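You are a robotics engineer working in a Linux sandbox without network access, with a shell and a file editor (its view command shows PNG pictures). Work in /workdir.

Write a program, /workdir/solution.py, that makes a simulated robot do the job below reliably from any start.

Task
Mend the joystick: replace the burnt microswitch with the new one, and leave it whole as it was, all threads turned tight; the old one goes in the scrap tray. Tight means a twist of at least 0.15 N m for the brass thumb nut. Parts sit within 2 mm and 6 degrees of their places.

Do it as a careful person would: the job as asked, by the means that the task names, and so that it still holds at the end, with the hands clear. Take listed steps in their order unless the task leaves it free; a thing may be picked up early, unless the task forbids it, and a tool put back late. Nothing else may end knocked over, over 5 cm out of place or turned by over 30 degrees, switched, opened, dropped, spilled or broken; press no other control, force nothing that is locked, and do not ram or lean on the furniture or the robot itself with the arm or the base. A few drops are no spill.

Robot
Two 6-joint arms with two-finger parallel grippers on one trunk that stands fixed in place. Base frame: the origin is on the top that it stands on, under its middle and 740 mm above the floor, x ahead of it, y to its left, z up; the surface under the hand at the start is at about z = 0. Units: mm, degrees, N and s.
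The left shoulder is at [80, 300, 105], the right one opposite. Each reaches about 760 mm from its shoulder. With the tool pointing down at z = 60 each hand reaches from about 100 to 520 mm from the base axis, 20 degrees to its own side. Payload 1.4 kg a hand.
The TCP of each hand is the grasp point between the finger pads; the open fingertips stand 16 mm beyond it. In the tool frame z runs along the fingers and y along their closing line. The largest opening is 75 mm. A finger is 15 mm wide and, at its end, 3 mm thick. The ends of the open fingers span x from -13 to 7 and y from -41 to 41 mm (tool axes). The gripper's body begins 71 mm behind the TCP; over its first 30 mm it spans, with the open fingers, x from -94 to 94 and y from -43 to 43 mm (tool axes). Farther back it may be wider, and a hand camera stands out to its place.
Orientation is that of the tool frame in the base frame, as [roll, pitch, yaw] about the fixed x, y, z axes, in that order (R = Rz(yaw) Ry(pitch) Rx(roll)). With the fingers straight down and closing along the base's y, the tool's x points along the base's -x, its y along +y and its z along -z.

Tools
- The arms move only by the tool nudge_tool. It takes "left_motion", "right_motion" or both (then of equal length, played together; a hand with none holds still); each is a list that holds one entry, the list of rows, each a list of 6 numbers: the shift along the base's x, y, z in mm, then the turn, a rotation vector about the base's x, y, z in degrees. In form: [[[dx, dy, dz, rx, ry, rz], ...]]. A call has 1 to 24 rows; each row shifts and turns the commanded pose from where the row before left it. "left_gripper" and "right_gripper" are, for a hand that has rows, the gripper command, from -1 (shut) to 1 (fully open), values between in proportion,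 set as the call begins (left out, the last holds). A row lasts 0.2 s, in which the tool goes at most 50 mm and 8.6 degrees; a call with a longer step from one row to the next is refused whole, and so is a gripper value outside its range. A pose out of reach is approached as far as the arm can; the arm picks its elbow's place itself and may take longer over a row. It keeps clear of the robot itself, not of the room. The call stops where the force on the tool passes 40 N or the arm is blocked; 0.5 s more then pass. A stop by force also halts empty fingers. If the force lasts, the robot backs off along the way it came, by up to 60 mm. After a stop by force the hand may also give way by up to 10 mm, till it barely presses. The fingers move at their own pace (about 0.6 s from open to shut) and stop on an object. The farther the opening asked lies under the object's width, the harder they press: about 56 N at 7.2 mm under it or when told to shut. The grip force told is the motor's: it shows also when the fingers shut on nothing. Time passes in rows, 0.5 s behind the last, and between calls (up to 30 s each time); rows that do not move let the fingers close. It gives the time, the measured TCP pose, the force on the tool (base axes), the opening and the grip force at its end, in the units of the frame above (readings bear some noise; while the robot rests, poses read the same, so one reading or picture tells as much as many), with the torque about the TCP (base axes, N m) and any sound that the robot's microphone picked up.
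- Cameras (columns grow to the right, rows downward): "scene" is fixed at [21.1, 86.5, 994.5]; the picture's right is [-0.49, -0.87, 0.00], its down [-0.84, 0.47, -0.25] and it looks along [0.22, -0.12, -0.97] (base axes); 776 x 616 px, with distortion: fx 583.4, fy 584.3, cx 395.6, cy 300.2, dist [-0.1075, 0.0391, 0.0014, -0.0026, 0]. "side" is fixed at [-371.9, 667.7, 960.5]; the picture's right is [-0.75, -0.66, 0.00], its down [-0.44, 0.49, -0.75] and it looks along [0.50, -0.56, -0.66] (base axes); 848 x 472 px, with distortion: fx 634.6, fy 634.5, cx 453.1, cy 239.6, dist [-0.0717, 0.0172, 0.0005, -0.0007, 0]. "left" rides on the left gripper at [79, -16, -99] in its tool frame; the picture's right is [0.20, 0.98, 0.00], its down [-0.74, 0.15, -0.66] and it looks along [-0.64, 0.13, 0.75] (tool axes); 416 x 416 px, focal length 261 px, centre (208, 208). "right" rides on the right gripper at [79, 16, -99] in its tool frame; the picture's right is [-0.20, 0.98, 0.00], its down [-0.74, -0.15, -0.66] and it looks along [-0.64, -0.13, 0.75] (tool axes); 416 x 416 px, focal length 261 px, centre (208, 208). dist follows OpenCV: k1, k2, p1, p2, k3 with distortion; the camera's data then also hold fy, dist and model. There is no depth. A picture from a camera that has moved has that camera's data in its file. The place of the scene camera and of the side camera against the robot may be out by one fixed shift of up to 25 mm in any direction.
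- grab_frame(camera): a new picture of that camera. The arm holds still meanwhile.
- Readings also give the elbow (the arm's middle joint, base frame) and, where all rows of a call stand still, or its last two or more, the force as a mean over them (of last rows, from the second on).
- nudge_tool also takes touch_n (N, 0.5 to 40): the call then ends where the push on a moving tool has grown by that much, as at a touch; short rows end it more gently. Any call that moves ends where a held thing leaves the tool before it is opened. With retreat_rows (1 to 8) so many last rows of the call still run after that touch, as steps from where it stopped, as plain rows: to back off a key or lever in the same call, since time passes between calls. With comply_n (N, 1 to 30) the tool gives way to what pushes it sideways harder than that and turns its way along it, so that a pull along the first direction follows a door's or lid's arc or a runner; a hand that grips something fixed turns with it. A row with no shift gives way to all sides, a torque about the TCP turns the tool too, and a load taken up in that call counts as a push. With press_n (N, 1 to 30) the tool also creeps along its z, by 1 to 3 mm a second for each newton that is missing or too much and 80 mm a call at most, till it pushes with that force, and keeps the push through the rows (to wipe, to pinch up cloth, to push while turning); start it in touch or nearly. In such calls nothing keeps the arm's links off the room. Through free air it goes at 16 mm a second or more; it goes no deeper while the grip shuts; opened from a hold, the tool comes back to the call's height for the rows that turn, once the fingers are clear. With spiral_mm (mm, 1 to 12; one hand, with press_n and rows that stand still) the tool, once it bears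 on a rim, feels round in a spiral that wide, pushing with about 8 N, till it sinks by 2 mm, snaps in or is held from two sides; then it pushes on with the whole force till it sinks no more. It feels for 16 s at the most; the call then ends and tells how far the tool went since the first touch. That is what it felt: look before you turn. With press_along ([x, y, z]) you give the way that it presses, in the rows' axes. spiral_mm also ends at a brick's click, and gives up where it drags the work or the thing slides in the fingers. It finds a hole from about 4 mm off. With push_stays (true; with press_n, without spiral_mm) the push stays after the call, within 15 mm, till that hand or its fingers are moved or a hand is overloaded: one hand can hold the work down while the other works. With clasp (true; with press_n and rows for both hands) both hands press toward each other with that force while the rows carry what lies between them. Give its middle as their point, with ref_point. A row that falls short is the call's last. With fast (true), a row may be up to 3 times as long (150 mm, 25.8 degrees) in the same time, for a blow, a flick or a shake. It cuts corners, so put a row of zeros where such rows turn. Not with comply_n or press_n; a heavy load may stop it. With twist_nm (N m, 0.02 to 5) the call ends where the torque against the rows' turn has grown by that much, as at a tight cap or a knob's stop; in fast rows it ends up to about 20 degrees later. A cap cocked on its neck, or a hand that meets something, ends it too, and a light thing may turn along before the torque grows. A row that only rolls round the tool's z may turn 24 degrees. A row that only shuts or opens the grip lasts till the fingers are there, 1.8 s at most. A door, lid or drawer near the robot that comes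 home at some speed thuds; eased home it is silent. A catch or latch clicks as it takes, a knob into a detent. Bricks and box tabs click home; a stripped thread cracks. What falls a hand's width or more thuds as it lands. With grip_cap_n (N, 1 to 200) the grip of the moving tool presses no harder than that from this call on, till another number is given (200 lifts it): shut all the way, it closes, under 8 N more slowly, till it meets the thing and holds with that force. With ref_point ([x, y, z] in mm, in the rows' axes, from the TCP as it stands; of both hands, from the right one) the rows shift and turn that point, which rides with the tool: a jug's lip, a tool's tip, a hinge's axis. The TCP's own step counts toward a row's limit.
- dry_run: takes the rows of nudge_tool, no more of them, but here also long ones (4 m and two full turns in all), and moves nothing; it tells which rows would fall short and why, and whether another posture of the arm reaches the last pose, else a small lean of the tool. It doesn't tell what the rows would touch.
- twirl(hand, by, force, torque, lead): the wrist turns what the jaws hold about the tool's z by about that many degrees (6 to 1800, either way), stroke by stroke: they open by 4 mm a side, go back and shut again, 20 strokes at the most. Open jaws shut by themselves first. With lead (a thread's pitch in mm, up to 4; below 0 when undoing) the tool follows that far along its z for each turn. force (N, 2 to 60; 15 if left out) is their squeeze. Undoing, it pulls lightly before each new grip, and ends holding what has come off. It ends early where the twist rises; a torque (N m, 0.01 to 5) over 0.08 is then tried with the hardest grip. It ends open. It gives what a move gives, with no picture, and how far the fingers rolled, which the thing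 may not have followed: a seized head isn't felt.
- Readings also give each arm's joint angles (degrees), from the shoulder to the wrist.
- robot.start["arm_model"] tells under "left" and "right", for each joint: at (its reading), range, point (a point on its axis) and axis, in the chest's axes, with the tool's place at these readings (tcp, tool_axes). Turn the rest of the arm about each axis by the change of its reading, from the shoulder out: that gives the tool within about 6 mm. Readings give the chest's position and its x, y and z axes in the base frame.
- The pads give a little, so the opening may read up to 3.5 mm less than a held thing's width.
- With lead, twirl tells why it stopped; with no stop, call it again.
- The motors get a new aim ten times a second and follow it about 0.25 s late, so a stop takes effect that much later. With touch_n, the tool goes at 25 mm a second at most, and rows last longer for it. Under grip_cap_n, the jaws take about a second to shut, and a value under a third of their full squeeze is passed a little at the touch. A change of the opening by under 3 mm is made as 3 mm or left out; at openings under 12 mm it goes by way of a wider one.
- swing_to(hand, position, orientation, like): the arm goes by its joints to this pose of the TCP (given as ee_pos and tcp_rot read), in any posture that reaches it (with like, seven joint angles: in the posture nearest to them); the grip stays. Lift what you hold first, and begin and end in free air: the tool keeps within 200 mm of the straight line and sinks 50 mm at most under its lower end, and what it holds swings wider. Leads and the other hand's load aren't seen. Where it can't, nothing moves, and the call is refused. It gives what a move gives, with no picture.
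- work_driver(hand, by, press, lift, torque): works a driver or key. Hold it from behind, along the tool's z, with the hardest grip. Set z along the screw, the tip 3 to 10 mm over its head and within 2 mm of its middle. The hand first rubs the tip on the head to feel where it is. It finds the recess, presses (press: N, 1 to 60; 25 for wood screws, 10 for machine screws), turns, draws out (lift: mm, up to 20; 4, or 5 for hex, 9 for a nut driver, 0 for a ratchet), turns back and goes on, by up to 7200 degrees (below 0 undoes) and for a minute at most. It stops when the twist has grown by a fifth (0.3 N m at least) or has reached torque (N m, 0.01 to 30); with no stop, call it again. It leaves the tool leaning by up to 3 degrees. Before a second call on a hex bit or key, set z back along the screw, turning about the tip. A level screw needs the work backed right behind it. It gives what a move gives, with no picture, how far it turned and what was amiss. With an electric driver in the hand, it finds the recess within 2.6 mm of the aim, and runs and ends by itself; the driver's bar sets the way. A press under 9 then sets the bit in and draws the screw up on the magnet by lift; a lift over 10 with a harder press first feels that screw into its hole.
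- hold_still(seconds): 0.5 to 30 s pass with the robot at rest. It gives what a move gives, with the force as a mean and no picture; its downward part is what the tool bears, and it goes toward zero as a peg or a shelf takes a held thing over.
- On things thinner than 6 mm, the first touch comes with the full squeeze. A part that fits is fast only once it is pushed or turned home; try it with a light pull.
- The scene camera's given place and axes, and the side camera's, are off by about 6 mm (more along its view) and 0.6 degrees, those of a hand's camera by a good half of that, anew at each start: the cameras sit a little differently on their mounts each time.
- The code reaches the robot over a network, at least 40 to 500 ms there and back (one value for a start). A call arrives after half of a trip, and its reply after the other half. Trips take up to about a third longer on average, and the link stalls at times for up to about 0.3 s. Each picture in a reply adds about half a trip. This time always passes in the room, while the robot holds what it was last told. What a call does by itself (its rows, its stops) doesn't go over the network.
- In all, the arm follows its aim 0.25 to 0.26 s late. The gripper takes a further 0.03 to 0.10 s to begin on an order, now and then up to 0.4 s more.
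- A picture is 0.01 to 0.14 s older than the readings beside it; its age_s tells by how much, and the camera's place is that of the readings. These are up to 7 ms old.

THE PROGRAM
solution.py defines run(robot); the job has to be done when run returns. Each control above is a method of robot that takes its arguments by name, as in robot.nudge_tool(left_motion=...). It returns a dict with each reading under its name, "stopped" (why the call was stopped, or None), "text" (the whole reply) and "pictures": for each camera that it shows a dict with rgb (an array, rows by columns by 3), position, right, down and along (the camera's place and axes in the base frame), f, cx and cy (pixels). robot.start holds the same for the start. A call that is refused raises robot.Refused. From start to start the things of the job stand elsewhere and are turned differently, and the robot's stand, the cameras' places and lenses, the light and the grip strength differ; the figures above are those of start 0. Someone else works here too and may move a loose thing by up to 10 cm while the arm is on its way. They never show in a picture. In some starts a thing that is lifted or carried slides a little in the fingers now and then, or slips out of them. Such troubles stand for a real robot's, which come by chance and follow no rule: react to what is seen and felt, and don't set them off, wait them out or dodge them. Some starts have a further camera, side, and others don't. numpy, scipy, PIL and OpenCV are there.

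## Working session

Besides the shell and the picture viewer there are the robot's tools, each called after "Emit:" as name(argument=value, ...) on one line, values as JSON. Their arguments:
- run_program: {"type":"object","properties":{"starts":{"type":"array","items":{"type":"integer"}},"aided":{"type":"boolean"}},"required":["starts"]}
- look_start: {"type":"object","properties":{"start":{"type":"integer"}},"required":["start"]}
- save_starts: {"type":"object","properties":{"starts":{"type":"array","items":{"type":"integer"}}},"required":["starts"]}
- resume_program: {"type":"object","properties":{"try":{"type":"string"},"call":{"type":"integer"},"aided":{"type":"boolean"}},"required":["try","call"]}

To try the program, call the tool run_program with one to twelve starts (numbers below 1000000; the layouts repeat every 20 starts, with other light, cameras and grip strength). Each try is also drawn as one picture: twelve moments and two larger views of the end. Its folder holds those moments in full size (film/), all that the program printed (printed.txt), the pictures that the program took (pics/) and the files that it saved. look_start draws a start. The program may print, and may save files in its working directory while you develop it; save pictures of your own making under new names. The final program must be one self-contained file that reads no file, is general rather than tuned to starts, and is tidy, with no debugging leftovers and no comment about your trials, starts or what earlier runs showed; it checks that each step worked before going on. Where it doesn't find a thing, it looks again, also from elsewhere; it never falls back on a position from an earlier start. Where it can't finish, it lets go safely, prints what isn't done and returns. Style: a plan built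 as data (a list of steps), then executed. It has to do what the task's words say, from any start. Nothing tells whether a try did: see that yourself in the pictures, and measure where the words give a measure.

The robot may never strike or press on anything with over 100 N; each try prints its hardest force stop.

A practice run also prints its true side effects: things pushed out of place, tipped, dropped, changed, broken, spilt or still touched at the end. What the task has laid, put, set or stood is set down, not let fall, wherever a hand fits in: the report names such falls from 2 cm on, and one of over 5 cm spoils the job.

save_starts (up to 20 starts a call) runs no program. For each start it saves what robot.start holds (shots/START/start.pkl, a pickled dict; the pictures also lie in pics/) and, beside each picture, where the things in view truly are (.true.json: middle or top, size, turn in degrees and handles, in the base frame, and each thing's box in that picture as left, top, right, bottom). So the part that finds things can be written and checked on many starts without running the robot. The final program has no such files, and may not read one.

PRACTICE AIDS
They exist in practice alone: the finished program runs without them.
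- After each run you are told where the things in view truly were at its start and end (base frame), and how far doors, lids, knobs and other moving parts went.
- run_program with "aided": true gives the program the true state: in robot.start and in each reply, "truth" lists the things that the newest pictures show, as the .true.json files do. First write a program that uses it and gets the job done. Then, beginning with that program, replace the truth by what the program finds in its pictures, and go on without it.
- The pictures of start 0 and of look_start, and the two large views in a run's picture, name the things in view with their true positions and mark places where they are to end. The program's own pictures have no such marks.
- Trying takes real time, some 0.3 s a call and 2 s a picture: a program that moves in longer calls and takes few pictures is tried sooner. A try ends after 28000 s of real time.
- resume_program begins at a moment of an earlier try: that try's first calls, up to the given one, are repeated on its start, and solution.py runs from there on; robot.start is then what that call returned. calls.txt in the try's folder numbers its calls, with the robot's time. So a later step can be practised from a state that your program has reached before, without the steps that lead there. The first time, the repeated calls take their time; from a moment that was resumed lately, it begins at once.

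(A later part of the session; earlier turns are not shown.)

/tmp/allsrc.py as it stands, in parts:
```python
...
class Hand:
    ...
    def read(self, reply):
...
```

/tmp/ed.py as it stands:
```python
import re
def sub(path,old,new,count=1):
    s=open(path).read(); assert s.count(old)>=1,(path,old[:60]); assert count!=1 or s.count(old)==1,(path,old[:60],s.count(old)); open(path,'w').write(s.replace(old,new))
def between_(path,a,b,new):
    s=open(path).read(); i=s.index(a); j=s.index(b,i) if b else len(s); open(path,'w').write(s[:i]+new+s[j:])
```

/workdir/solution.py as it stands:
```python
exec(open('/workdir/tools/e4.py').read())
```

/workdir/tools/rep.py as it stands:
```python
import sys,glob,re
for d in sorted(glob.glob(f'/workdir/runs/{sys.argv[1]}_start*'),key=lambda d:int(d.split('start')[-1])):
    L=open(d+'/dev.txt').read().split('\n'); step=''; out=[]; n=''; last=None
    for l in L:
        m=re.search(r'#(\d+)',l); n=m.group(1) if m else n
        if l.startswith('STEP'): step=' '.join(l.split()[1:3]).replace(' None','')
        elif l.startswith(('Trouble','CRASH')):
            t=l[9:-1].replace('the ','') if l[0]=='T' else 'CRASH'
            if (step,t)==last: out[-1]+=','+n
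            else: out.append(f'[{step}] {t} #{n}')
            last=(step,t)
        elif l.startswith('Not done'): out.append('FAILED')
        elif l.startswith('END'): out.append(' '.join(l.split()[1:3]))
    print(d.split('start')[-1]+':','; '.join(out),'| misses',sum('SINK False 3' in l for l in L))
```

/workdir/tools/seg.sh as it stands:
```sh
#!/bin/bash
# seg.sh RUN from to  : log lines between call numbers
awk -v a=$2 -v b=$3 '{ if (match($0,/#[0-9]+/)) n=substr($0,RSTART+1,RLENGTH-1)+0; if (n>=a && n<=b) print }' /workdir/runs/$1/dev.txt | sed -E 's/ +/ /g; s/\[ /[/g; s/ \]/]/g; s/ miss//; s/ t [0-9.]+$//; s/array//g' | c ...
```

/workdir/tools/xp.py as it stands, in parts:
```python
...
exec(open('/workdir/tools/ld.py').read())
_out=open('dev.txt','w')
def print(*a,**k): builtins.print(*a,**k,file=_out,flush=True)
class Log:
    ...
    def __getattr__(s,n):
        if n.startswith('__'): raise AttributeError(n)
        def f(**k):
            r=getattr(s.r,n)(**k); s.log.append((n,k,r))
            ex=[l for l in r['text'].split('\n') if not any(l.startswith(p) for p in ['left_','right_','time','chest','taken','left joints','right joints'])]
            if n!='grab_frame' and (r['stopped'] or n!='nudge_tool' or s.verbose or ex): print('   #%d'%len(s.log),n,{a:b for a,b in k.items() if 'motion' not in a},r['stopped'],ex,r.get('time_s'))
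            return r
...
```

Emit:
run_program(starts=[108,119,1113,1101,200,202,203,211,1213,1208,304,400], aided=true)

```text
start 108: the program ran to its end; ended at 951 s after 473 calls; force stops 0; side effects: none; picture: runs/022_start108/film.png
truly, at the start (base frame, mm): microswitch middle [111.0, 51.0, 5.0], turned -58.0 degrees; microswitch middle [248.0, -34.0, 93.0], turned 0.0 degrees; link board middle [248.0, -60.0, 101.0], turned -90.0 degrees; gate plate middle [248.0, -60.0, 109.0], turned -90.0 degrees; dust guard middle [248.0, -60.0, 118.0], turned -90.0 degrees; brass thumb nut middle [248.0, -15.0, 128.0], turned -90.0 degrees; brass thumb nut middle [248.0, -105.0, 128.0], turned -90.0 degrees; burnt microswitch middle [222.0, -60.0, 93.0], turned 90.0 degrees; scrap tray top [240.0, -275.0, 14.0], turned -90.0 degrees; duster middle [299.0, 385.0, 23.0], its own corners [[287.0, 473.0, 25.0], [280.0, 387.0, 5.0], [260.0, 329.0, 10.0], [378.0, 386.0, 6.0]], 19% lying open; rag tub middle [290.0, 385.0, 20.0], turned -90.0 degrees; scrap tray middle [240.0, -275.0, 21.0], turned -90.0 degrees; joystick kit board middle [320.0, -60.0, 5.0], turned -90.0 degrees; fuses case middle [667.0, 292.0, 32.0], turned -92.0 degrees; arcade joystick middle [248.0, -60.0, 70.0], turned -90.0 degrees; joystick leaflet middle [587.0, -50.0, 133.0], turned -88.0 degrees
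truly, at the end (base frame, mm): microswitch middle [223.0, -60.0, 93.0], turned 89.0 degrees; microswitch middle [249.0, -33.0, 93.0], turned -1.0 degrees; link board middle [249.0, -60.0, 101.0], turned -91.0 degrees; gate plate middle [249.0, -60.0, 109.0], turned -91.0 degrees; dust guard middle [249.0, -60.0, 118.0], turned -91.0 degrees; brass thumb nut middle [249.0, -15.0, 128.0], turned 95.0 degrees; brass thumb nut middle [249.0, -105.0, 128.0], turned -15.0 degrees; burnt microswitch middle [237.0, -275.0, 19.0], turned 60.0 degrees; scrap tray top [240.0, -275.0, 14.0], turned -90.0 degrees; duster middle [299.0, 385.0, 23.0], its own corners [[287.0, 473.0, 25.0], [280.0, 387.0, 5.0], [260.0, 329.0, 10.0], [378.0, 386.0, 6.0]], 19% lying open; rag tub middle [290.0, 385.0, 20.0], turned -90.0 degrees; scrap tray middle [240.0, -275.0, 21.0], turned -90.0 degrees; arcade joystick middle [249.0, -60.0, 70.0], turned -91.0 degrees; joystick kit board middle [320.0, -60.0, 5.0], turned -90.0 degrees

start 119: the program ran to its end; ended at 849 s after 430 calls; force stops 0; side effects: none; picture: runs/022_start119/film.png
truly, at the start (base frame, mm): microswitch middle [266.0, 129.0, 15.0], turned 174.0 degrees; link board middle [248.0, -60.0, 101.0], turned -90.0 degrees; gate plate middle [248.0, -60.0, 109.0], turned -90.0 degrees; dust guard middle [248.0, -60.0, 118.0], turned -90.0 degrees; brass thumb nut middle [248.0, -15.0, 128.0], turned -90.0 degrees; brass thumb nut middle [248.0, -105.0, 128.0], turned -90.0 degrees; burnt microswitch middle [222.0, -60.0, 93.0], turned 90.0 degrees; scrap tray top [240.0, -275.0, 14.0], turned -90.0 degrees; duster middle [299.0, 385.0, 23.0], its own corners [[287.0, 473.0, 25.0], [280.0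, 387.0, 5.0], [260.0, 329.0, 10.0], [378.0, 386.0, 6.0]], 19% lying open; rag tub middle [290.0, 385.0, 20.0], turned -90.0 degrees; scrap tray middle [240.0, -275.0, 21.0], turned -90.0 degrees; joystick leaflet middle [601.0, -136.0, 133.0], turned -94.0 degrees; joystick kit board middle [320.0, -60.0, 5.0], turned -90.0 degrees; fuses case middle [667.0, 292.0, 32.0], turned -92.0 degrees; arcade joystick middle [248.0, -60.0, 70.0], turned -90.0 degrees; springs case middle [660.0, 460.0, 32.0], turned -87.0 degrees
truly, at the end (base frame, mm): microswitch middle [222.0, -60.0, 93.0], turned 89.0 degrees; link board middle [247.0, -60.0, 101.0], turned -90.0 degrees; gate plate middle [248.0, -60.0, 109.0], turned -90.0 degrees; dust guard middle [248.0, -61.0, 117.0], turned -90.0 degrees; brass thumb nut middle [248.0, -15.0, 128.0], turned 94.0 degrees; brass thumb nut middle [248.0, -105.0, 128.0], turned 175.0 degrees; burnt microswitch middle [243.0, -274.0, 19.0], turned 60.0 degrees; scrap tray top [240.0, -275.0, 14.0], turned -90.0 degrees; duster middle [299.0, 385.0, 23.0], its own corners [[287.0, 473.0, 25.0], [280.0, 387.0, 5.0], [260.0, 329.0, 10.0], [378.0, 386.0, 6.0]], 19% lying open; rag tub middle [290.0, 385.0, 20.0], turned -90.0 degrees; scrap tray middle [240.0, -275.0, 21.0], turned -90.0 degrees; arcade joystick middle [248.0, -60.0, 70.0], turned -90.0 degrees; joystick kit board middle [320.0, -60.0, 5.0], turned -90.0 degrees

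start 1113: the program ran to its end; ended at 765 s after 400 calls; force stops 0; side effects: none; picture: runs/022_start1113/film.png
truly, at the start (base frame, mm): microswitch middle [115.0, -152.0, 5.0], turned -144.0 degrees; microswitch middle [248.0, -136.0, 93.0], turned -180.0 degrees; microswitch middle [248.0, -84.0, 93.0], turned 0.0 degrees; link board middle [248.0, -110.0, 101.0], turned -90.0 degrees; gate plate middle [248.0, -110.0, 109.0], turned -90.0 degrees; dust guard middle [248.0, -110.0, 118.0], turned -90.0 degrees; brass thumb nut middle [248.0, -65.0, 128.0], turned -90.0 degrees; brass thumb nut middle [248.0, -155.0, 128.0], turned -90.0 degrees; burnt microswitch middle [222.0, -110.0, 93.0], turned 90.0 degrees; scrap tray top [240.0, -325.0, 14.0], turned -90.0 degrees; duster middle [299.0, 335.0, 23.0], its own corners [[287.0, 423.0, 25.0], [280.0, 337.0, 5.0], [260.0, 279.0, 10.0], [378.0, 336.0, 6.0]], 19% lying open; rag tub middle [290.0, 335.0, 20.0], turned -90.0 degrees; scrap tray middle [240.0, -325.0, 21.0], turned -90.0 degrees; joystick kit board middle [320.0, -110.0, 5.0], turned -90.0 degrees; arcade joystick middle [248.0, -110.0, 70.0], turned -90.0 degrees; joystick leaflet middle [597.0, -92.0, 133.0], turned -96.0 degrees
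truly, at the end (base frame, mm): microswitch middle [222.0, -110.0, 93.0], turned 90.0 degrees; microswitch middle [247.0, -136.0, 93.0], turned 180.0 degrees; microswitch middle [247.0, -84.0, 93.0], turned 0.0 degrees; link board middle [247.0, -110.0, 101.0], turned -90.0 degrees; gate plate middle [248.0, -110.0, 109.0], turned -90.0 degrees; dust guard middle [247.0, -110.0, 118.0], turned -90.0 degrees; brass thumb nut middle [248.0, -65.0, 128.0], turned 104.0 degrees; brass thumb nut middle [248.0, -155.0, 128.0], turned -97.0 degrees; burnt microswitch middle [239.0, -326.0, 19.0], turned 120.0 degrees; scrap tray top [240.0, -325.0, 14.0], turned -90.0 degrees; scrap tray middle [240.0, -325.0, 21.0], turned -90.0 degrees; duster middle [299.0, 335.0, 23.0], its own corners [[287.0, 423.0, 25.0], [280.0, 337.0, 5.0], [260.0, 279.0, 10.0], [378.0, 336.0, 6.0]], 19% lying open; rag tub middle [290.0, 335.0, 20.0], turned -90.0 degrees; arcade joystick middle [248.0, -110.0, 70.0], turned -90.0 degrees; joystick kit board middle [320.0, -110.0, 5.0], turned -90.0 degrees

start 1101: the program ran to its end; ended at 945 s after 429 calls; force stops 0; side effects: none; picture: runs/022_start1101/film.png
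truly, at the start (base frame, mm): microswitch middle [83.0, 51.0, 5.0], turned 141.0 degrees; link board middle [198.0, -60.0, 101.0], turned -90.0 degrees; gate plate middle [198.0, -60.0, 109.0], turned -90.0 degrees; dust guard middle [198.0, -60.0, 118.0], turned -90.0 degrees; brass thumb nut middle [198.0, -15.0, 128.0], turned -90.0 degrees; brass thumb nut middle [198.0, -105.0, 128.0], turned -90.0 degrees; burnt microswitch middle [172.0, -60.0, 93.0], turned 90.0 degrees; scrap tray top [188.0, -186.0, 14.0], turned 4.0 degrees; duster middle [249.0, 385.0, 23.0], its own corners [[237.0, 473.0, 25.0], [230.0, 387.0, 5.0], [210.0, 329.0, 10.0], [328.0, 386.0, 6.0]], 19% lying open; rag tub middle [240.0, 385.0, 20.0], turned -90.0 degrees; fuses case middle [617.0, 292.0, 32.0], turned -92.0 degrees; scrap tray middle [188.0, -186.0, 21.0], turned 4.0 degrees; joystick leaflet middle [564.0, -85.0, 133.0], turned -90.0 degrees; springs case middle [610.0, 460.0, 32.0], turned -87.0 degrees; joystick kit board middle [270.0, -60.0, 5.0], turned -90.0 degrees; arcade joystick middle [198.0, -60.0, 70.0], turned -90.0 degrees
truly, at the end (base frame, mm): microswitch middle [172.0, -60.0, 93.0], turned 90.0 degrees; link board middle [198.0, -60.0, 101.0], turned -90.0 degrees; gate plate middle [198.0, -60.0, 109.0], turned -90.0 degrees; dust guard middle [198.0, -60.0, 118.0], turned -90.0 degrees; brass thumb nut middle [198.0, -15.0, 128.0], turned 97.0 degrees; brass thumb nut middle [197.0, -105.0, 128.0], turned -70.0 degrees; burnt microswitch middle [185.0, -186.0, 19.0], turned 49.0 degrees; scrap tray top [188.0, -186.0, 14.0], turned 4.0 degrees; duster middle [249.0, 385.0, 23.0], its own corners [[237.0, 473.0, 25.0], [230.0, 387.0, 5.0],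 [210.0, 329.0, 10.0], [328.0, 386.0, 6.0]], 19% lying open; rag tub middle [240.0, 385.0, 20.0], turned -90.0 degrees; scrap tray middle [188.0, -186.0, 21.0], turned 4.0 degrees; arcade joystick middle [198.0, -60.0, 70.0], turned -91.0 degrees; joystick kit board middle [270.0, -60.0, 5.0], turned -90.0 degrees; springs case middle [610.0, 460.0, 32.0], turned -87.0 degrees

start 200: the program ran to its end; ended at 1191 s after 578 calls; force stops 0; side effects: none; picture: runs/022_start200/film.png
truly, at the start (base frame, mm): microswitch middle [195.0, 153.0, 15.0], turned 58.0 degrees; link board middle [248.0, -10.0, 101.0], turned -90.0 degrees; gate plate middle [248.0, -10.0, 109.0], turned -90.0 degrees; dust guard middle [248.0, -10.0, 118.0], turned -90.0 degrees; brass thumb nut middle [248.0, 35.0, 128.0], turned -90.0 degrees; brass thumb nut middle [248.0, -55.0, 128.0], turned -90.0 degrees; burnt microswitch middle [222.0, -10.0, 93.0], turned 90.0 degrees; scrap tray top [240.0, -225.0, 14.0], turned -90.0 degrees; duster middle [299.0, 435.0, 23.0], its own corners [[287.0, 523.0, 25.0], [280.0, 437.0, 5.0], [260.0, 379.0, 10.0], [378.0, 436.0, 6.0]], 19% lying open; scrap tray middle [240.0, -225.0, 21.0], turned -90.0 degrees; rag tub middle [290.0, 435.0, 20.0], turned -90.0 degrees; joystick leaflet middle [581.0, -85.0, 133.0], turned -87.0 degrees; fuses case middle [667.0, 342.0, 32.0], turned -92.0 degrees; joystick kit board middle [320.0, -10.0, 5.0], turned -90.0 degrees; arcade joystick middle [248.0, -10.0, 70.0], turned -90.0 degrees; springs case middle [660.0, 510.0, 32.0], turned -87.0 degrees
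truly, at the end (base frame, mm): microswitch middle [222.0, -10.0, 93.0], turned 90.0 degrees; link board middle [249.0, -10.0, 101.0], turned -90.0 degrees; gate plate middle [249.0, -10.0, 109.0], turned -91.0 degrees; dust guard middle [248.0, -11.0, 118.0], turned -90.0 degrees; brass thumb nut middle [248.0, 35.0, 128.0], turned 38.0 degrees; brass thumb nut middle [248.0, -55.0, 128.0], turned -167.0 degrees; burnt microswitch middle [243.0, -222.0, 19.0], turned 89.0 degrees; scrap tray top [240.0, -225.0, 14.0], turned -90.0 degrees; duster middle [299.0, 435.0, 23.0], its own corners [[287.0, 523.0, 25.0], [280.0, 437.0, 5.0], [260.0, 379.0, 10.0], [378.0, 436.0, 6.0]], 19% lying open; rag tub middle [290.0, 435.0, 20.0], turned -90.0 degrees; scrap tray middle [240.0, -225.0, 21.0], turned -90.0 degrees; arcade joystick middle [248.0, -10.0, 70.0], turned -90.0 degrees

start 202: the program ran to its end; ended at 1395 s after 306 calls; force stops 0; side effects: lv burnt was dropped, not set down; picture: runs/022_start202/film.png
truly, at the start (base frame, mm): microswitch middle [83.0, 101.0, 5.0], turned -78.0 degrees; microswitch middle [274.0, 90.0, 93.0], turned -90.0 degrees; link board middle [248.0, 90.0, 101.0], turned -90.0 degrees; gate plate middle [248.0, 90.0, 109.0], turned -90.0 degrees; dust guard middle [248.0, 90.0, 118.0], turned -90.0 degrees; brass thumb nut middle [248.0, 135.0, 128.0], turned -90.0 degrees; brass thumb nut middle [248.0, 45.0, 128.0], turned -90.0 degrees; burnt microswitch middle [222.0, 90.0, 93.0], turned 90.0 degrees; scrap tray top [240.0, -125.0, 14.0], turned -90.0 degrees; joystick kit board middle [320.0, 90.0, 5.0], turned -90.0 degrees; scrap tray middle [240.0, -125.0, 21.0], turned -90.0 degrees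; arcade joystick middle [248.0, 90.0, 70.0], turned -90.0 degrees; duster middle [299.0, 535.0, 23.0], its own corners [[287.0, 623.0, 25.0], [280.0, 537.0, 5.0], [260.0, 479.0, 10.0], [378.0, 536.0, 6.0]], 19% lying open; rag tub middle [290.0, 535.0, 20.0], turned -90.0 degrees; hinges case middle [657.0, -415.0, 32.0], turned -95.0 degrees; fuses case middle [667.0, 442.0, 32.0], turned -92.0 degrees
truly, at the end (base frame, mm): microswitch middle [83.0, 101.0, 5.0], turned -78.0 degrees; microswitch middle [248.0, 64.0, 93.0], turned -180.0 degrees; microswitch middle [274.0, 90.0, 93.0], turned -90.0 degrees; microswitch middle [248.0, 116.0, 93.0], turned 0.0 degrees; link board middle [326.0, 161.0, 26.0], turned -91.0 degrees; gate plate middle [349.0, 243.0, 15.0], turned -1.0 degrees; dust guard middle [358.0, 62.0, 14.0], turned -91.0 degrees; brass thumb nut middle [337.0, 167.0, 17.0], turned 169.0 degrees; brass thumb nut middle [255.0, 212.0, 17.0], turned 76.0 degrees; burnt microswitch middle [246.0, -107.0, 19.0], turned 52.0 degrees; scrap tray top [240.0, -125.0, 14.0], turned -90.0 degrees; scrap tray middle [240.0, -125.0, 21.0], turned -90.0 degrees; arcade joystick middle [248.0, 90.0, 70.0], turned -90.0 degrees; joystick kit board middle [320.0, 90.0, 5.0], turned -90.0 degrees; duster middle [299.0, 535.0, 23.0], its own corners [[287.0, 623.0, 25.0], [280.0, 537.0, 5.0], [260.0, 479.0, 10.0], [378.0, 536.0, 6.0]], 19% lying open; rag tub middle [290.0, 535.0, 20.0], turned -90.0 degrees

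start 203: the program ran to its end; ended at 1519 s after 366 calls; force stops 0; side effects: lv burnt was dropped, not set down; picture: runs/022_start203/film.png
truly, at the start (base frame, mm): microswitch middle [93.0, 33.0, 5.0], turned 76.0 degrees; microswitch middle [198.0, -36.0, 93.0], turned -180.0 degrees; microswitch middle [198.0, 16.0, 93.0], turned 0.0 degrees; link board middle [198.0, -10.0, 101.0], turned -90.0 degrees; gate plate middle [198.0, -10.0, 109.0], turned -90.0 degrees; dust guard middle [198.0, -10.0, 118.0], turned -90.0 degrees; brass thumb nut middle [198.0, 35.0, 128.0], turned -90.0 degrees; brass thumb nut middle [198.0, -55.0, 128.0], turned -90.0 degrees; burnt microswitch middle [172.0, -10.0, 93.0], turned 90.0 degrees; scrap tray top [200.0, -151.0, 14.0], turned -71.0 degrees; duster middle [249.0, 435.0, 23.0], its own corners [[237.0, 523.0, 25.0], [230.0, 437.0, 5.0], [210.0, 379.0, 10.0], [328.0, 436.0, 6.0]], 19% lying open; rag tub middle [240.0, 435.0, 20.0], turned -90.0 degrees; fuses case middle [617.0, 342.0, 32.0], turned -92.0 degrees; joystick leaflet middle [530.0, -87.0, 133.0], turned -87.0 degrees; scrap tray middle [200.0, -151.0, 21.0], turned -71.0 degrees; springs case middle [610.0, 510.0, 32.0], turned -87.0 degrees
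truly, at the end (base frame, mm): microswitch middle [93.0, 33.0, 5.0], turned 76.0 degrees; microswitch middle [198.0, -36.0, 93.0], turned 180.0 degrees; microswitch middle [224.0, -10.0, 93.0], turned -90.0 degrees; microswitch middle [198.0, 16.0, 93.0], turned 0.0 degrees; link board middle [323.0, -177.0, 13.0], turned -135.0 degrees; gate plate middle [192.0, 139.0, 15.0], turned -90.0 degrees; dust guard middle [314.0, -41.0, 14.0], turned -90.0 degrees; brass thumb nut middle [264.0, 109.0, 17.0], turned 40.0 degrees; brass thumb nut middle [253.0, -124.0, 22.0], turned 5.0 degrees; burnt microswitch middle [55.0, -27.0, 5.0], turned 162.0 degrees; scrap tray top [200.0, -151.0, 14.0], turned -71.0 degrees; duster middle [249.0, 435.0, 23.0], its own corners [[237.0, 523.0, 25.0], [230.0, 437.0, 5.0], [210.0, 379.0, 10.0], [328.0, 436.0, 6.0]], 19% lying open; rag tub middle [240.0, 435.0, 20.0], turned -90.0 degrees; scrap tray middle [200.0, -151.0, 21.0], turned -71.0 degrees; arcade joystick middle [198.0, -10.0, 70.0], turned -90.0 degrees; springs case middle [610.0, 510.0, 32.0], turned -87.0 degrees

start 211: the program ran to its end; ended at 740 s after 298 calls; force stops 0; side effects: none; picture: runs/022_start211/film.png
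truly, at the start (base frame, mm): microswitch middle [61.0, 149.0, 5.0], turned 72.0 degrees; microswitch middle [248.0, 116.0, 93.0], turned 0.0 degrees; link board middle [248.0, 90.0, 101.0], turned -90.0 degrees; gate plate middle [248.0, 90.0, 109.0], turned -90.0 degrees; dust guard middle [248.0, 90.0, 118.0], turned -90.0 degrees; brass thumb nut middle [248.0, 135.0, 128.0], turned -90.0 degrees; brass thumb nut middle [248.0, 45.0, 128.0], turned -90.0 degrees; burnt microswitch middle [222.0, 90.0, 93.0], turned 90.0 degrees; scrap tray top [240.0, -125.0, 14.0], turned -90.0 degrees; joystick kit board middle [320.0, 90.0, 5.0], turned -90.0 degrees; scrap tray middle [240.0, -125.0, 21.0], turned -90.0 degrees; arcade joystick middle [248.0, 90.0, 70.0], turned -90.0 degrees; duster middle [299.0, 535.0, 23.0], its own corners [[287.0, 623.0, 25.0], [280.0, 537.0, 5.0], [260.0, 479.0, 10.0], [378.0, 536.0, 6.0]], 19% lying open; rag tub middle [290.0, 535.0, 20.0], turned -90.0 degrees; hinges case middle [657.0, -415.0, 32.0], turned -95.0 degrees; joystick leaflet middle [591.0, 51.0, 133.0], turned -86.0 degrees
truly, at the end (base frame, mm): microswitch middle [62.0, 148.0, 5.0], turned 72.0 degrees; microswitch middle [248.0, 64.0, 93.0], turned -180.0 degrees; microswitch middle [274.0, 90.0, 93.0], turned -90.0 degrees; microswitch middle [248.0, 116.0, 93.0], turned 0.0 degrees; link board middle [277.0, 315.0, 13.0], turned 45.0 degrees; gate plate middle [348.0, 243.0, 15.0], turned 0.0 degrees; dust guard middle [358.0, 65.0, 14.0], turned -91.0 degrees; brass thumb nut middle [334.0, 167.0, 17.0], turned 170.0 degrees; brass thumb nut middle [252.0, 212.0, 17.0], turned 148.0 degrees; burnt microswitch middle [242.0, -125.0, 19.0], turned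 78.0 degrees; scrap tray top [240.0, -125.0, 14.0], turned -90.0 degrees; duster middle [299.0, 535.0, 23.0], its own corners [[287.0, 623.0, 25.0], [280.0, 537.0, 5.0], [260.0, 479.0, 10.0], [378.0, 536.0, 6.0]], 19% lying open; rag tub middle [290.0, 535.0, 20.0], turned -90.0 degrees; scrap tray middle [240.0, -125.0, 21.0], turned -90.0 degrees; arcade joystick middle [248.0, 90.0, 70.0], turned -90.0 degrees; joystick kit board middle [320.0, 90.0, 5.0], turned -90.0 degrees

start 1213: the program ran to its end; ended at 1303 s after 575 calls; force stops 0; side effects: none; picture: runs/022_start1213/film.png
truly, at the start (base frame, mm): microswitch middle [115.0, -152.0, 5.0], turned -144.0 degrees; link board middle [248.0, -110.0, 101.0], turned -90.0 degrees; gate plate middle [248.0, -110.0, 109.0], turned -90.0 degrees; dust guard middle [248.0, -110.0, 118.0], turned -90.0 degrees; brass thumb nut middle [248.0, -65.0, 128.0], turned -90.0 degrees; brass thumb nut middle [248.0, -155.0, 128.0], turned -90.0 degrees; burnt microswitch middle [222.0, -110.0, 93.0], turned 90.0 degrees; scrap tray top [240.0, -325.0, 14.0], turned -90.0 degrees; duster middle [299.0, 335.0, 23.0], its own corners [[287.0, 423.0, 25.0], [280.0, 337.0, 5.0], [260.0, 279.0, 10.0], [378.0, 336.0, 6.0]], 19% lying open; rag tub middle [290.0, 335.0, 20.0], turned -90.0 degrees; scrap tray middle [240.0, -325.0, 21.0], turned -90.0 degrees; joystick kit board middle [320.0, -110.0, 5.0], turned -90.0 degrees; arcade joystick middle [248.0, -110.0, 70.0], turned -90.0 degrees; joystick leaflet middle [597.0, -92.0, 133.0], turned -96.0 degrees; fuses case middle [667.0, 242.0, 32.0], turned -92.0 degrees; springs case middle [660.0, 410.0, 32.0], turned -87.0 degrees
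truly, at the end (base frame, mm): microswitch middle [222.0, -110.0, 93.0], turned 90.0 degrees; link board middle [247.0, -110.0, 101.0], turned -90.0 degrees; gate plate middle [248.0, -111.0, 109.0], turned -90.0 degrees; dust guard middle [248.0, -111.0, 118.0], turned 90.0 degrees; brass thumb nut middle [248.0, -65.0, 128.0], turned 89.0 degrees; brass thumb nut middle [247.0, -155.0, 128.0], turned -105.0 degrees; burnt microswitch middle [241.0, -326.0, 19.0], turned 120.0 degrees; scrap tray top [240.0, -325.0, 14.0], turned -90.0 degrees; scrap tray middle [240.0, -325.0, 21.0], turned -90.0 degrees; duster middle [299.0, 335.0, 23.0], its own corners [[287.0, 423.0, 25.0], [280.0, 337.0, 5.0], [260.0, 279.0, 10.0], [378.0, 336.0, 6.0]], 19% lying open; rag tub middle [290.0, 335.0, 20.0], turned -90.0 degrees; arcade joystick middle [248.0, -110.0, 70.0], turned -90.0 degrees; joystick kit board middle [320.0, -110.0, 5.0], turned -90.0 degrees

start 1208: the program ran to its end; ended at 1065 s after 427 calls; force stops 0; side effects: none; picture: runs/022_start1208/film.png
truly, at the start (base frame, mm): microswitch middle [111.0, 51.0, 5.0], turned -58.0 degrees; microswitch middle [248.0, -34.0, 93.0], turned 0.0 degrees; link board middle [248.0, -60.0, 101.0], turned -90.0 degrees; gate plate middle [248.0, -60.0, 109.0], turned -90.0 degrees; dust guard middle [248.0, -60.0, 118.0], turned -90.0 degrees; brass thumb nut middle [248.0, -15.0, 128.0], turned -90.0 degrees; brass thumb nut middle [248.0, -105.0, 128.0], turned -90.0 degrees; burnt microswitch middle [222.0, -60.0, 93.0], turned 90.0 degrees; scrap tray top [240.0, -275.0, 14.0], turned -90.0 degrees; duster middle [299.0, 385.0, 23.0], its own corners [[287.0, 473.0, 25.0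], [280.0, 387.0, 5.0], [260.0, 329.0, 10.0], [378.0, 386.0, 6.0]], 19% lying open; rag tub middle [290.0, 385.0, 20.0], turned -90.0 degrees; scrap tray middle [240.0, -275.0, 21.0], turned -90.0 degrees; joystick kit board middle [320.0, -60.0, 5.0], turned -90.0 degrees; fuses case middle [667.0, 292.0, 32.0], turned -92.0 degrees; arcade joystick middle [248.0, -60.0, 70.0], turned -90.0 degrees; joystick leaflet middle [587.0, -50.0, 133.0], turned -88.0 degrees
truly, at the end (base frame, mm): microswitch middle [111.0, 51.0, 5.0], turned -58.0 degrees; microswitch middle [247.0, -34.0, 93.0], turned 0.0 degrees; link board middle [249.0, -60.0, 101.0], turned -90.0 degrees; gate plate middle [358.0, 2.0, 15.0], turned -89.0 degrees; dust guard middle [360.0, -137.0, 14.0], turned -135.0 degrees; brass thumb nut middle [217.0, 63.0, 17.0], turned 76.0 degrees; brass thumb nut middle [263.0, -194.0, 17.0], turned -69.0 degrees; burnt microswitch middle [222.0, -60.0, 93.0], turned 90.0 degrees; scrap tray top [240.0, -275.0, 14.0], turned -90.0 degrees; duster middle [299.0, 385.0, 23.0], its own corners [[287.0, 473.0, 25.0], [280.0, 387.0, 5.0], [260.0, 329.0, 10.0], [378.0, 386.0, 6.0]], 19% lying open; rag tub middle [290.0, 385.0, 20.0], turned -90.0 degrees; scrap tray middle [240.0, -275.0, 21.0], turned -90.0 degrees; arcade joystick middle [248.0, -60.0, 70.0], turned -90.0 degrees; joystick kit board middle [320.0, -60.0, 5.0], turned -90.0 degrees

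start 304: the program ran to its end; ended at 4974 s after 1486 calls; force stops 0; side effects: none; picture: runs/022_start304/film.png
truly, at the start (base frame, mm): microswitch middle [89.0, 101.0, 5.0], turned -129.0 degrees; link board middle [248.0, 90.0, 101.0], turned -90.0 degrees; gate plate middle [248.0, 90.0, 109.0], turned -90.0 degrees; dust guard middle [248.0, 90.0, 118.0], turned -90.0 degrees; brass thumb nut middle [248.0, 135.0, 128.0], turned -90.0 degrees; brass thumb nut middle [248.0, 45.0, 128.0], turned -90.0 degrees; burnt microswitch middle [222.0, 90.0, 93.0], turned 90.0 degrees; scrap tray top [240.0, -125.0, 14.0], turned -90.0 degrees; joystick kit board middle [320.0, 90.0, 5.0], turned -90.0 degrees; scrap tray middle [240.0, -125.0, 21.0], turned -90.0 degrees; arcade joystick middle [248.0, 90.0, 70.0], turned -90.0 degrees; duster middle [299.0, 535.0, 23.0], its own corners [[287.0, 623.0, 25.0], [280.0, 537.0, 5.0], [260.0, 479.0, 10.0], [378.0, 536.0, 6.0]], 19% lying open; rag tub middle [290.0, 535.0, 20.0], turned -90.0 degrees; hinges case middle [657.0, -415.0, 32.0], turned -95.0 degrees; joystick leaflet middle [613.0, 76.0, 133.0], turned -90.0 degrees; fuses case middle [667.0, 442.0, 32.0], turned -92.0 degrees
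truly, at the end (base frame, mm): microswitch middle [89.0, 101.0, 5.0], turned -129.0 degrees; microswitch middle [248.0, 64.0, 93.0], turned -180.0 degrees; link board middle [248.0, 90.0, 101.0], turned -90.0 degrees; gate plate middle [248.0, 90.0, 109.0], turned -90.0 degrees; dust guard middle [248.0, 90.0, 118.0], turned -90.0 degrees; brass thumb nut middle [229.0, 210.0, 17.0], turned -146.0 degrees; brass thumb nut middle [248.0, 45.0, 128.0], turned -90.0 degrees; burnt microswitch middle [222.0, 90.0, 93.0], turned 90.0 degrees; scrap tray top [240.0, -125.0, 14.0], turned -90.0 degrees; duster middle [299.0, 535.0, 23.0], its own corners [[287.0, 623.0, 25.0], [280.0, 537.0, 5.0], [260.0, 479.0, 10.0], [378.0, 536.0, 6.0]], 19% lying open; arcade joystick middle [248.0, 90.0, 70.0], turned -90.0 degrees; rag tub middle [290.0, 535.0, 20.0], turned -90.0 degrees; joystick kit board middle [320.0, 90.0, 5.0], turned -90.0 degrees; scrap tray middle [240.0, -125.0, 21.0], turned -90.0 degrees

start 400: the program ran to its end; ended at 2574 s after 755 calls; force stops 0; side effects: none; picture: runs/022_start400/film.png
truly, at the start (base frame, mm): microswitch middle [195.0, 153.0, 15.0], turned 58.0 degrees; link board middle [248.0, -10.0, 101.0], turned -90.0 degrees; gate plate middle [248.0, -10.0, 109.0], turned -90.0 degrees; dust guard middle [248.0, -10.0, 118.0], turned -90.0 degrees; brass thumb nut middle [248.0, 35.0, 128.0], turned -90.0 degrees; brass thumb nut middle [248.0, -55.0, 128.0], turned -90.0 degrees; burnt microswitch middle [222.0, -10.0, 93.0], turned 90.0 degrees; scrap tray top [240.0, -225.0, 14.0], turned -90.0 degrees; duster middle [299.0, 435.0, 23.0], its own corners [[287.0, 523.0, 25.0], [280.0, 437.0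, 5.0], [260.0, 379.0, 10.0], [378.0, 436.0, 6.0]], 19% lying open; scrap tray middle [240.0, -225.0, 21.0], turned -90.0 degrees; rag tub middle [290.0, 435.0, 20.0], turned -90.0 degrees; joystick leaflet middle [581.0, -85.0, 133.0], turned -87.0 degrees; fuses case middle [667.0, 342.0, 32.0], turned -92.0 degrees; joystick kit board middle [320.0, -10.0, 5.0], turned -90.0 degrees; arcade joystick middle [248.0, -10.0, 70.0], turned -90.0 degrees; springs case middle [660.0, 510.0, 32.0], turned -87.0 degrees
truly, at the end (base frame, mm): microswitch middle [195.0, 153.0, 15.0], turned 58.0 degrees; microswitch middle [248.0, -36.0, 93.0], turned 180.0 degrees; microswitch middle [274.0, -10.0, 93.0], turned -90.0 degrees; microswitch middle [248.0, 16.0, 93.0], turned 0.0 degrees; link board middle [313.0, 153.0, 13.0], turned -45.0 degrees; gate plate middle [365.0, 7.0, 15.0], turned -90.0 degrees; dust guard middle [328.0, -129.0, 14.0], turned -135.0 degrees; brass thumb nut middle [254.0, 109.0, 17.0], turned 57.0 degrees; brass thumb nut middle [307.0, -160.0, 25.0], turned 95.0 degrees; burnt microswitch middle [223.0, -10.0, 93.0], turned 90.0 degrees; scrap tray top [240.0, -225.0, 14.0], turned -90.0 degrees; joystick kit board middle [320.0, -10.0, 5.0], turned -90.0 degrees; arcade joystick middle [248.0, -10.0, 70.0], turned -90.0 degrees; joystick leaflet middle [581.0, -85.0, 133.0], turned -87.0 degrees; scrap tray middle [240.0, -225.0, 21.0], turned -90.0 degrees; duster middle [299.0, 435.0, 23.0], its own corners [[287.0, 523.0, 25.0], [280.0, 437.0, 5.0], [260.0, 379.0, 10.0], [378.0, 436.0, 6.0]], 19% lying open
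```

```bash
cd /workdir; for d in runs/022_*; do echo $d $(stat -c %y $d/dev.txt | cut -c12-19) $(stat -c %w $d | cut -c12-19); done; tail -25 tools/xp.py; python tools/rep.py 022 2>&1 | cut -c1-200 | head -120
```

```text
runs/022_start108 09:45:15 09:09:20
runs/022_start1101 09:42:58 09:09:20
runs/022_start1113 09:38:17 09:09:21
runs/022_start119 09:43:35 09:09:21
runs/022_start1208 09:42:20 09:10:33
runs/022_start1213 09:53:16 09:10:27
runs/022_start200 09:50:29 09:10:26
runs/022_start202 09:54:52 09:09:51
runs/022_start203 09:58:21 09:09:50
runs/022_start211 09:34:30 09:09:53
runs/022_start304 11:25:06 09:10:26
runs/022_start400 10:25:02 09:09:57
        if t['name']=='scrap tray': b.tray.hand_to(None,flat(*t['centre'][:2],10,t['yaw']),(2,2,.1,.1,.1,1))
        if t['name']=='microswitch' and t['centre'][2]<50: b.named('new switch').hand_to(None,flat(*t['centre'][:2],t['centre'][2]-5,t['yaw']),(3,3,.1,.1,.1,2))
    if b.tray.lost: b.tray.hand_to(None,flat(c[0]-8,c[1]-215,10),(2,2,.1,.1,.1,1))
def start_number(): return int(os.getcwd().split('start')[-1])

wrapm(Mender,'__init__',after=lambda r,b,*a: CUR.__setitem__('b',b))
wrapm(Hand,'come_down',after=lambda r,h,T: report(h,T,'come_down'))
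wrapm(Mender,'check_hold',before=lambda b,h,n: 'tighten' in where() and 'stroke' not in where() and print('    twist',num(h),h.twist,h.squeeze,h.width))
wrapm(Mender,'work_down',after=lambda r,b,h,*a: print('    WORK',r,num(h)))
def _sink(r,b,h,T,short): print('    SINK',r,short)
wrapm(Carrier,'sink',after=_sink)
_attempt=attempt
def attempt(m,skill,name,troubles):
    L=m.hands[0].robot; print('STEP',skill,name,num(m.hands[0]),'t',L.log[-1][2].get('time_s') if L.log else 0)
    return _attempt(m,skill,name,troubles)
_run=run
def run(robot):
    L=Log(robot)
    import signal
    def late(*a): raise TimeoutError('real time is up')
    signal.signal(signal.SIGALRM,late); signal.alarm(int(60*globals().get('MINUTES',48)))
    try: _run(L)
    except Exception: print('CRASH',traceback.format_exc()[-1500:])
    finally:
        signal.alarm(0); L.save(); print('END',max(r.get('time_s',0) for n,k,r in L.log),len(L.log),'cpu',time.process_time())
108: [tighten left] fingers have no hold on left nut #399,416,432; 951.0 473 | misses 0
119: [review] right nut was not down on guard #404,425; 849.0 430 | misses 0
200: [unscrew right] right nut slipped out of fingers #111; [park link] link board slipped out of fingers #171; [mount new] new switch slipped out of fingers #309; [screw_on right] right nut slipped o
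202: [park dust] dust guard slipped out of fingers #118; [park link] link board slipped out of fingers #152; [scrap burnt] burnt switch slipped out of fingers #171; [scrap burnt] burnt switch is nowhe
203: [unscrew right] right nut slipped out of fingers #113; [park dust] dust guard slipped out of fingers #132; [scrap burnt] burnt switch slipped out of fingers #187; [scrap burnt] no hand can take b
211: [unscrew right] right nut slipped out of fingers #133; [park dust] dust guard slipped out of fingers #173; [park link] link board slipped out of fingers #210; [mount new] new switch slipped out o
304: [] no hand can take left nut to its plac #55,61,67; [] left nut is nowhere to be see #145; [] no hand can take left nut to its plac #150,158; [] right arm was stopped on its wa #179; [] left nut 
400: [] right nut slipped out of finger #108; [] right nut is not where it wa #133; [] no hand can take right nut to its plac #168; [] no hand can take link board to its plac #301,305,309,325; [] link
1101: 944.5 429 | misses 2
1113: 765.1 400 | misses 0
1208: [park dust] dust guard slipped out of fingers #121; [park gate] gate plate slipped out of fingers #155; [park link] link board slipped out of fingers #173; [scrap burnt] fingers missed burnt swi
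1213: [park gate] gate plate slipped out of fingers #120; [mount new] new switch slipped out of fingers #201; [mount dust] dust guard slipped out of fingers #371; [mount dust] no hand can take dust gu
```

```bash
cd /workdir && cat > /tmp/ed2.py <<'E'
exec(open('/tmp/ed.py').read())
sub('tools/xp.py','''        def f(**k):
            r=getattr(s.r,n)(**k)''','''        def f(**k):
            if time.time()>T0+60*globals().get('MINUTES',48): raise TimeoutError('real time is up')
            r=getattr(s.r,n)(**k)''')
sub('tools/xp.py',"_out=open('dev.txt','w')","_out=open('dev.txt','w'); T0=time.time()")
sub('tools/xp.py',"signal.signal(signal.SIGALRM,late); signal.alarm(int(60*globals().get('MINUTES',48)))","signal.signal(signal.SIGALRM,late); signal.alarm(int(60*globals().get('MINUTES',48))+120)")
E
python /tmp/ed2.py; python tools/rep.py 022 2>&1 | grep -v '^304' | cut -c1-900; bash tools/seg.sh 022_start108 388 440 170 | grep -v 'fit #' | head -70
```

```text
108: [tighten left] fingers have no hold on left nut #399,416,432; 951.0 473 | misses 0
119: [review] right nut was not down on guard #404,425; 849.0 430 | misses 0
200: [unscrew right] right nut slipped out of fingers #111; [park link] link board slipped out of fingers #171; [mount new] new switch slipped out of fingers #309; [screw_on right] right nut slipped out of fingers #439; [screw_on right] right nut is not where it was #449; 1191.1 578 | misses 0
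202: [park dust] dust guard slipped out of fingers #118; [park link] link board slipped out of fingers #152; [scrap burnt] burnt switch slipped out of fingers #171; [scrap burnt] burnt switch is nowhere to be seen #301; [scrap burnt] CRASH #305; 1394.1 306 | misses 0
203: [unscrew right] right nut slipped out of fingers #113; [park dust] dust guard slipped out of fingers #132; [scrap burnt] burnt switch slipped out of fingers #187; [scrap burnt] no hand can take burnt switch to its place #248; [scrap burnt] burnt switch is nowhere to be seen #316; [scrap burnt] no hand can take burnt switch to its place #333,365; FAILED; 1518.6 366 | misses 0
211: [unscrew right] right nut slipped out of fingers #133; [park dust] dust guard slipped out of fingers #173; [park link] link board slipped out of fingers #210; [mount new] new switch slipped out of fingers #276; [mount new] right arm was stopped on its way #291,293,295,297; FAILED; 740.1 298 | misses 0
400: [] right nut slipped out of finger #108; [] right nut is not where it wa #133; [] no hand can take right nut to its plac #168; [] no hand can take link board to its plac #301,305,309,325; [] link board is nowhere to be see #406; [] no hand can take link board to its plac #411; [] no hand can take dust guard to its plac #415,420,424; [] dust guard is nowhere to be see #495; [] no hand can take dust guard to its plac #500,504; [] dust guard is nowhere to be see #587; [] no hand can take gate plate to its plac #592,597,601,649; [] gate plate is nowhere to be see #747; [] no hand can take gate plate to its plac #751; 2573.0 755 | misses 0
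1101: 944.5 429 | misses 2
1113: 765.1 400 | misses 0
1208: [park dust] dust guard slipped out of fingers #121; [park gate] gate plate slipped out of fingers #155; [park link] link board slipped out of fingers #173; [scrap burnt] fingers missed burnt switch #231; [scrap burnt] joystick is nowhere to be seen #278,326,374,426; FAILED; 1064.8 427 | misses 0
1213: [park gate] gate plate slipped out of fingers #120; [mount new] new switch slipped out of fingers #201; [mount dust] dust guard slipped out of fingers #371; [mount dust] no hand can take dust guard to its place #387; [screw_on left] left nut slipped out of fingers #491; 1302.7 575 | misses 1
 come_down #388 [1. 3.49 -0.69 0.49 -0.12 0.25] F [-1.1 0.6 0.4] w 39.5 0.0
 come_down #389 [-0.01 1.47 1.73 -0.17 -0.33 0.3] F [-0.5 -0.2 0.1] w 39.5 0.0
 come_down #391 [0.76 0.5 0.5 0.01 -0.3 0.05] F [0.6 -1.8 0.8] w 39.5 0.0
 jaws #393 0 22.8 50.0 [-1. -0.1 -0.4]
 twist #394 0.18 50.0 22.4
 twist #395 0.4 50.6 22.4
 twist #396 0.4 50.5 22.8
 twist #397 0.29 50.3 22.4
 twist #398 0.12 49.8 20.9
 #399 nudge_tool {} stopped in row 2 (left hand): the held thing left the tool; the commanded pose is now the measured one ['stopped in row 2 (left hand): the held thing 
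 twist #399 0.01 38.7 0.0
Trouble: the fingers have no hold on the left nut.
 jaws #400 14.0 14.1 0.0 [-0.1 0.1 -0.3]
 recover #401 [-0.34 1.44 1.52 0.06 0.05 -0.19] F [-0.8 1.1 -1.3] w 14.1 0.1
== tighten left nut #401
 go #402 left [251. -16. 158.] -1 [-2.38 3.4 -0.86 -0.11 0.28 -0.64]
 come_down #404 [3.99 -1.88 -0.17 -0.05 -0.68 0.91] F [0.5 0.7 1.1] w 39.9 0.1
 come_down #405 [0.67 -1.43 0.32 -0.15 -0.39 0.03] F [-0.5 1.1 -1.1] w 39.9 0.0
 come_down #407 [1.22 -1.24 1.5 -0.16 -0.37 0.15] F [-1. 1.9 -0.3] w 39.9 0.0
 come_down #409 [0.19 0.1 0.05 0.2 0.05 -0.14] F [0.5 0.8 0.6] w 39.9 0.0
 jaws #410 0 22.8 49.9 [-1.7 1.3 -0.5]
 twist #411 0.34 49.7 22.8
 twist #412 0.24 50.1 22.4
 twist #413 0.4 49.9 22.8
 twist #414 0.22 49.8 22.4
 twist #415 0.03 49.6 20.9
 #416 nudge_tool {} stopped in row 3 (left hand): the held thing left the tool; the commanded pose is now the measured one ['stopped in row 3 (left hand): the held thing 
 twist #416 0.0 38.2 0.0
Trouble: the fingers have no hold on the left nut.
 jaws #417 14.0 14.1 0.0 [-1.2 -0.1 0.]
 recover #418 [-0.37 0.21 1.9 -0.1 -0.04 -0.] F [-1.6 2.8 -0.7] w 14.1 0.1
== tighten left nut #418
 go #419 left [252. -16. 158.] -1 [-4.24 4.46 1.23 -0.26 0.84 -0.57]
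 come_down #421 [5.31 -1.25 -1.99 -0.18 -0.53 0.56] F [-1.8 2.1 -1.1] w 39.9 0.0
 come_down #422 [0.71 -1.3 1.55 -0.3 -0.36 0.32] F [-0.2 0. 0.9] w 39.9 0.1
 come_down #424 [0.89 -0.23 0.73 -0.05 -0.19 0.06] F [-0.2 -0.7 0.3] w 39.9 0.1
 jaws #426 0 22.8 50.1 [-0.4 0.4 0.6]
 twist #427 0.32 50.1 22.8
 twist #428 0.22 49.8 22.4
 twist #429 0.38 50.2 22.8
 twist #430 0.24 49.9 22.4
 twist #431 0.1 49.8 20.9
 #432 nudge_tool {} stopped in row 3 (left hand): the held thing left the tool; the commanded pose is now the measured one ['stopped in row 3 (left hand): the held thing 
 twist #432 -0.01 38.7 0.0
Trouble: the fingers have no hold on the left nut.
 jaws #433 14.0 14.1 0.2 [0.6 0.1 1.2]
 recover #434 [-1.7 3.41 2.09 0.18 0.17 0.1] F [-0.8 1.4 -0.2] w 14.1 0.0
== tighten left nut #434
 go #435 left [252. -16. 158.] -1 [-1.71 1.42 1.1 -0.66 0.51 -0.5]
 come_down #437 [1.61 0.54 -0.57 0.07 -0.39 0.62] F [-1.2 0.6 0.1] w 39.9 0.0
 come_down #438 [1.42 1.68 0.7 0.07 -0.14 0.13] F [-1.1 0. -0.2] w 39.9 0.0
 jaws #440 0 22.8 49.7 [-1. 0.4 0.3]
```

```bash
cd /workdir && bash tools/seg.sh 022_start119 398 430 170 | grep -v 'come_down\|twist' | head -50
```

```text
 jaws #403 40 39.8 0.0 [0.4 0.5 -0.2]
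 leave #404 [0.66 -1.09 -0.44 -0.15 -0.2 0.37] F [0.1 -0.6 -0.6] w 39.8 0.1
Trouble: the right nut was not down on the guard.
 go #405 right [261. 3. 182.] 56 [3.16 -3. -0.08 0.12 -0.08 -0.01]
 fit #406 sight joystick 0.75 100 [-0.55 -0.15 -0.08 0.12 -0.25 -0.2]
 fit #406 gauge left nut 0.78 11 [-0.15 0.2 0.04 -0.06 -0.01 -0.]
 go #407 right [264. -89. 181.] 46 [-2.68 1.1 0.34 -0.31 -0.14 0.16]
 fit #408 sight joystick 0.67 259 [0.95 -0.08 -0.94 0.23 -0.33 -0.3]
 fit #408 gauge right nut 0.76 12 [0.16 -0.26 1.77 -0.11 -0.12 0.]
== tighten right nut #408
 go #409 right [249. -105. 160.] -256 [0.39 -1.42 -0.8 -0.3 -0.12 -0.34]
 fit #410 sight joystick 0.69 182 [-0.85 1.39 -1.14 -0.5 0.29 0.25]
 fit #410 gauge right nut 0.73 11 [0.08 0.06 -2.11 -0.01 0.08 0.]
 fit #413 sight joystick 0.71 172 [0.34 -0.72 -0.29 0.04 0.08 0.07]
 fit #415 sight joystick 0.72 174 [-0.17 -0.08 0.06 -0.05 0.1 0.01]
 jaws #417 0 22.8 56.5 [-1.4 0.3 0.4]
 jaws #424 40 39.8 0.1 [0.1 -0.5 0.3]
 leave #425 [1.64 1.38 -0.94 0.1 -0.2 0.35] F [0.1 0.5 -1.2] w 39.8 0.0
Trouble: the right nut was not down on the guard.
 go #426 right [261. 3. 182.] 56 [0.11 -0.32 -0.32 0.22 0.07 -0.37]
 fit #427 sight joystick 0.74 99 [-0.94 -0.6 -0.04 0.04 -0.32 -0.16]
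 fit #427 gauge left nut 0.79 12 [-0.07 0.2 0.11 -0.01 0.02 0.]
 go #428 right [263. -89. 181.] 46 [1.69 0.19 -0.27 -0.04 -0.01 0.27]
 fit #429 sight joystick 0.65 262 [1.19 0.43 -0.57 0.32 -0.23 -0.18]
 fit #429 gauge right nut 0.81 12 [0.4 -0.26 1.49 -0.05 -0.02 0.]
STEP withdraw None #429 t None
 go #430 right [210. -430. 190.] 40 [-0.8 -2.26 0.88 -4.95 -4.49 -1.36]
The joystick is mended.
END 849.0 430 cpu 46.618515787
```

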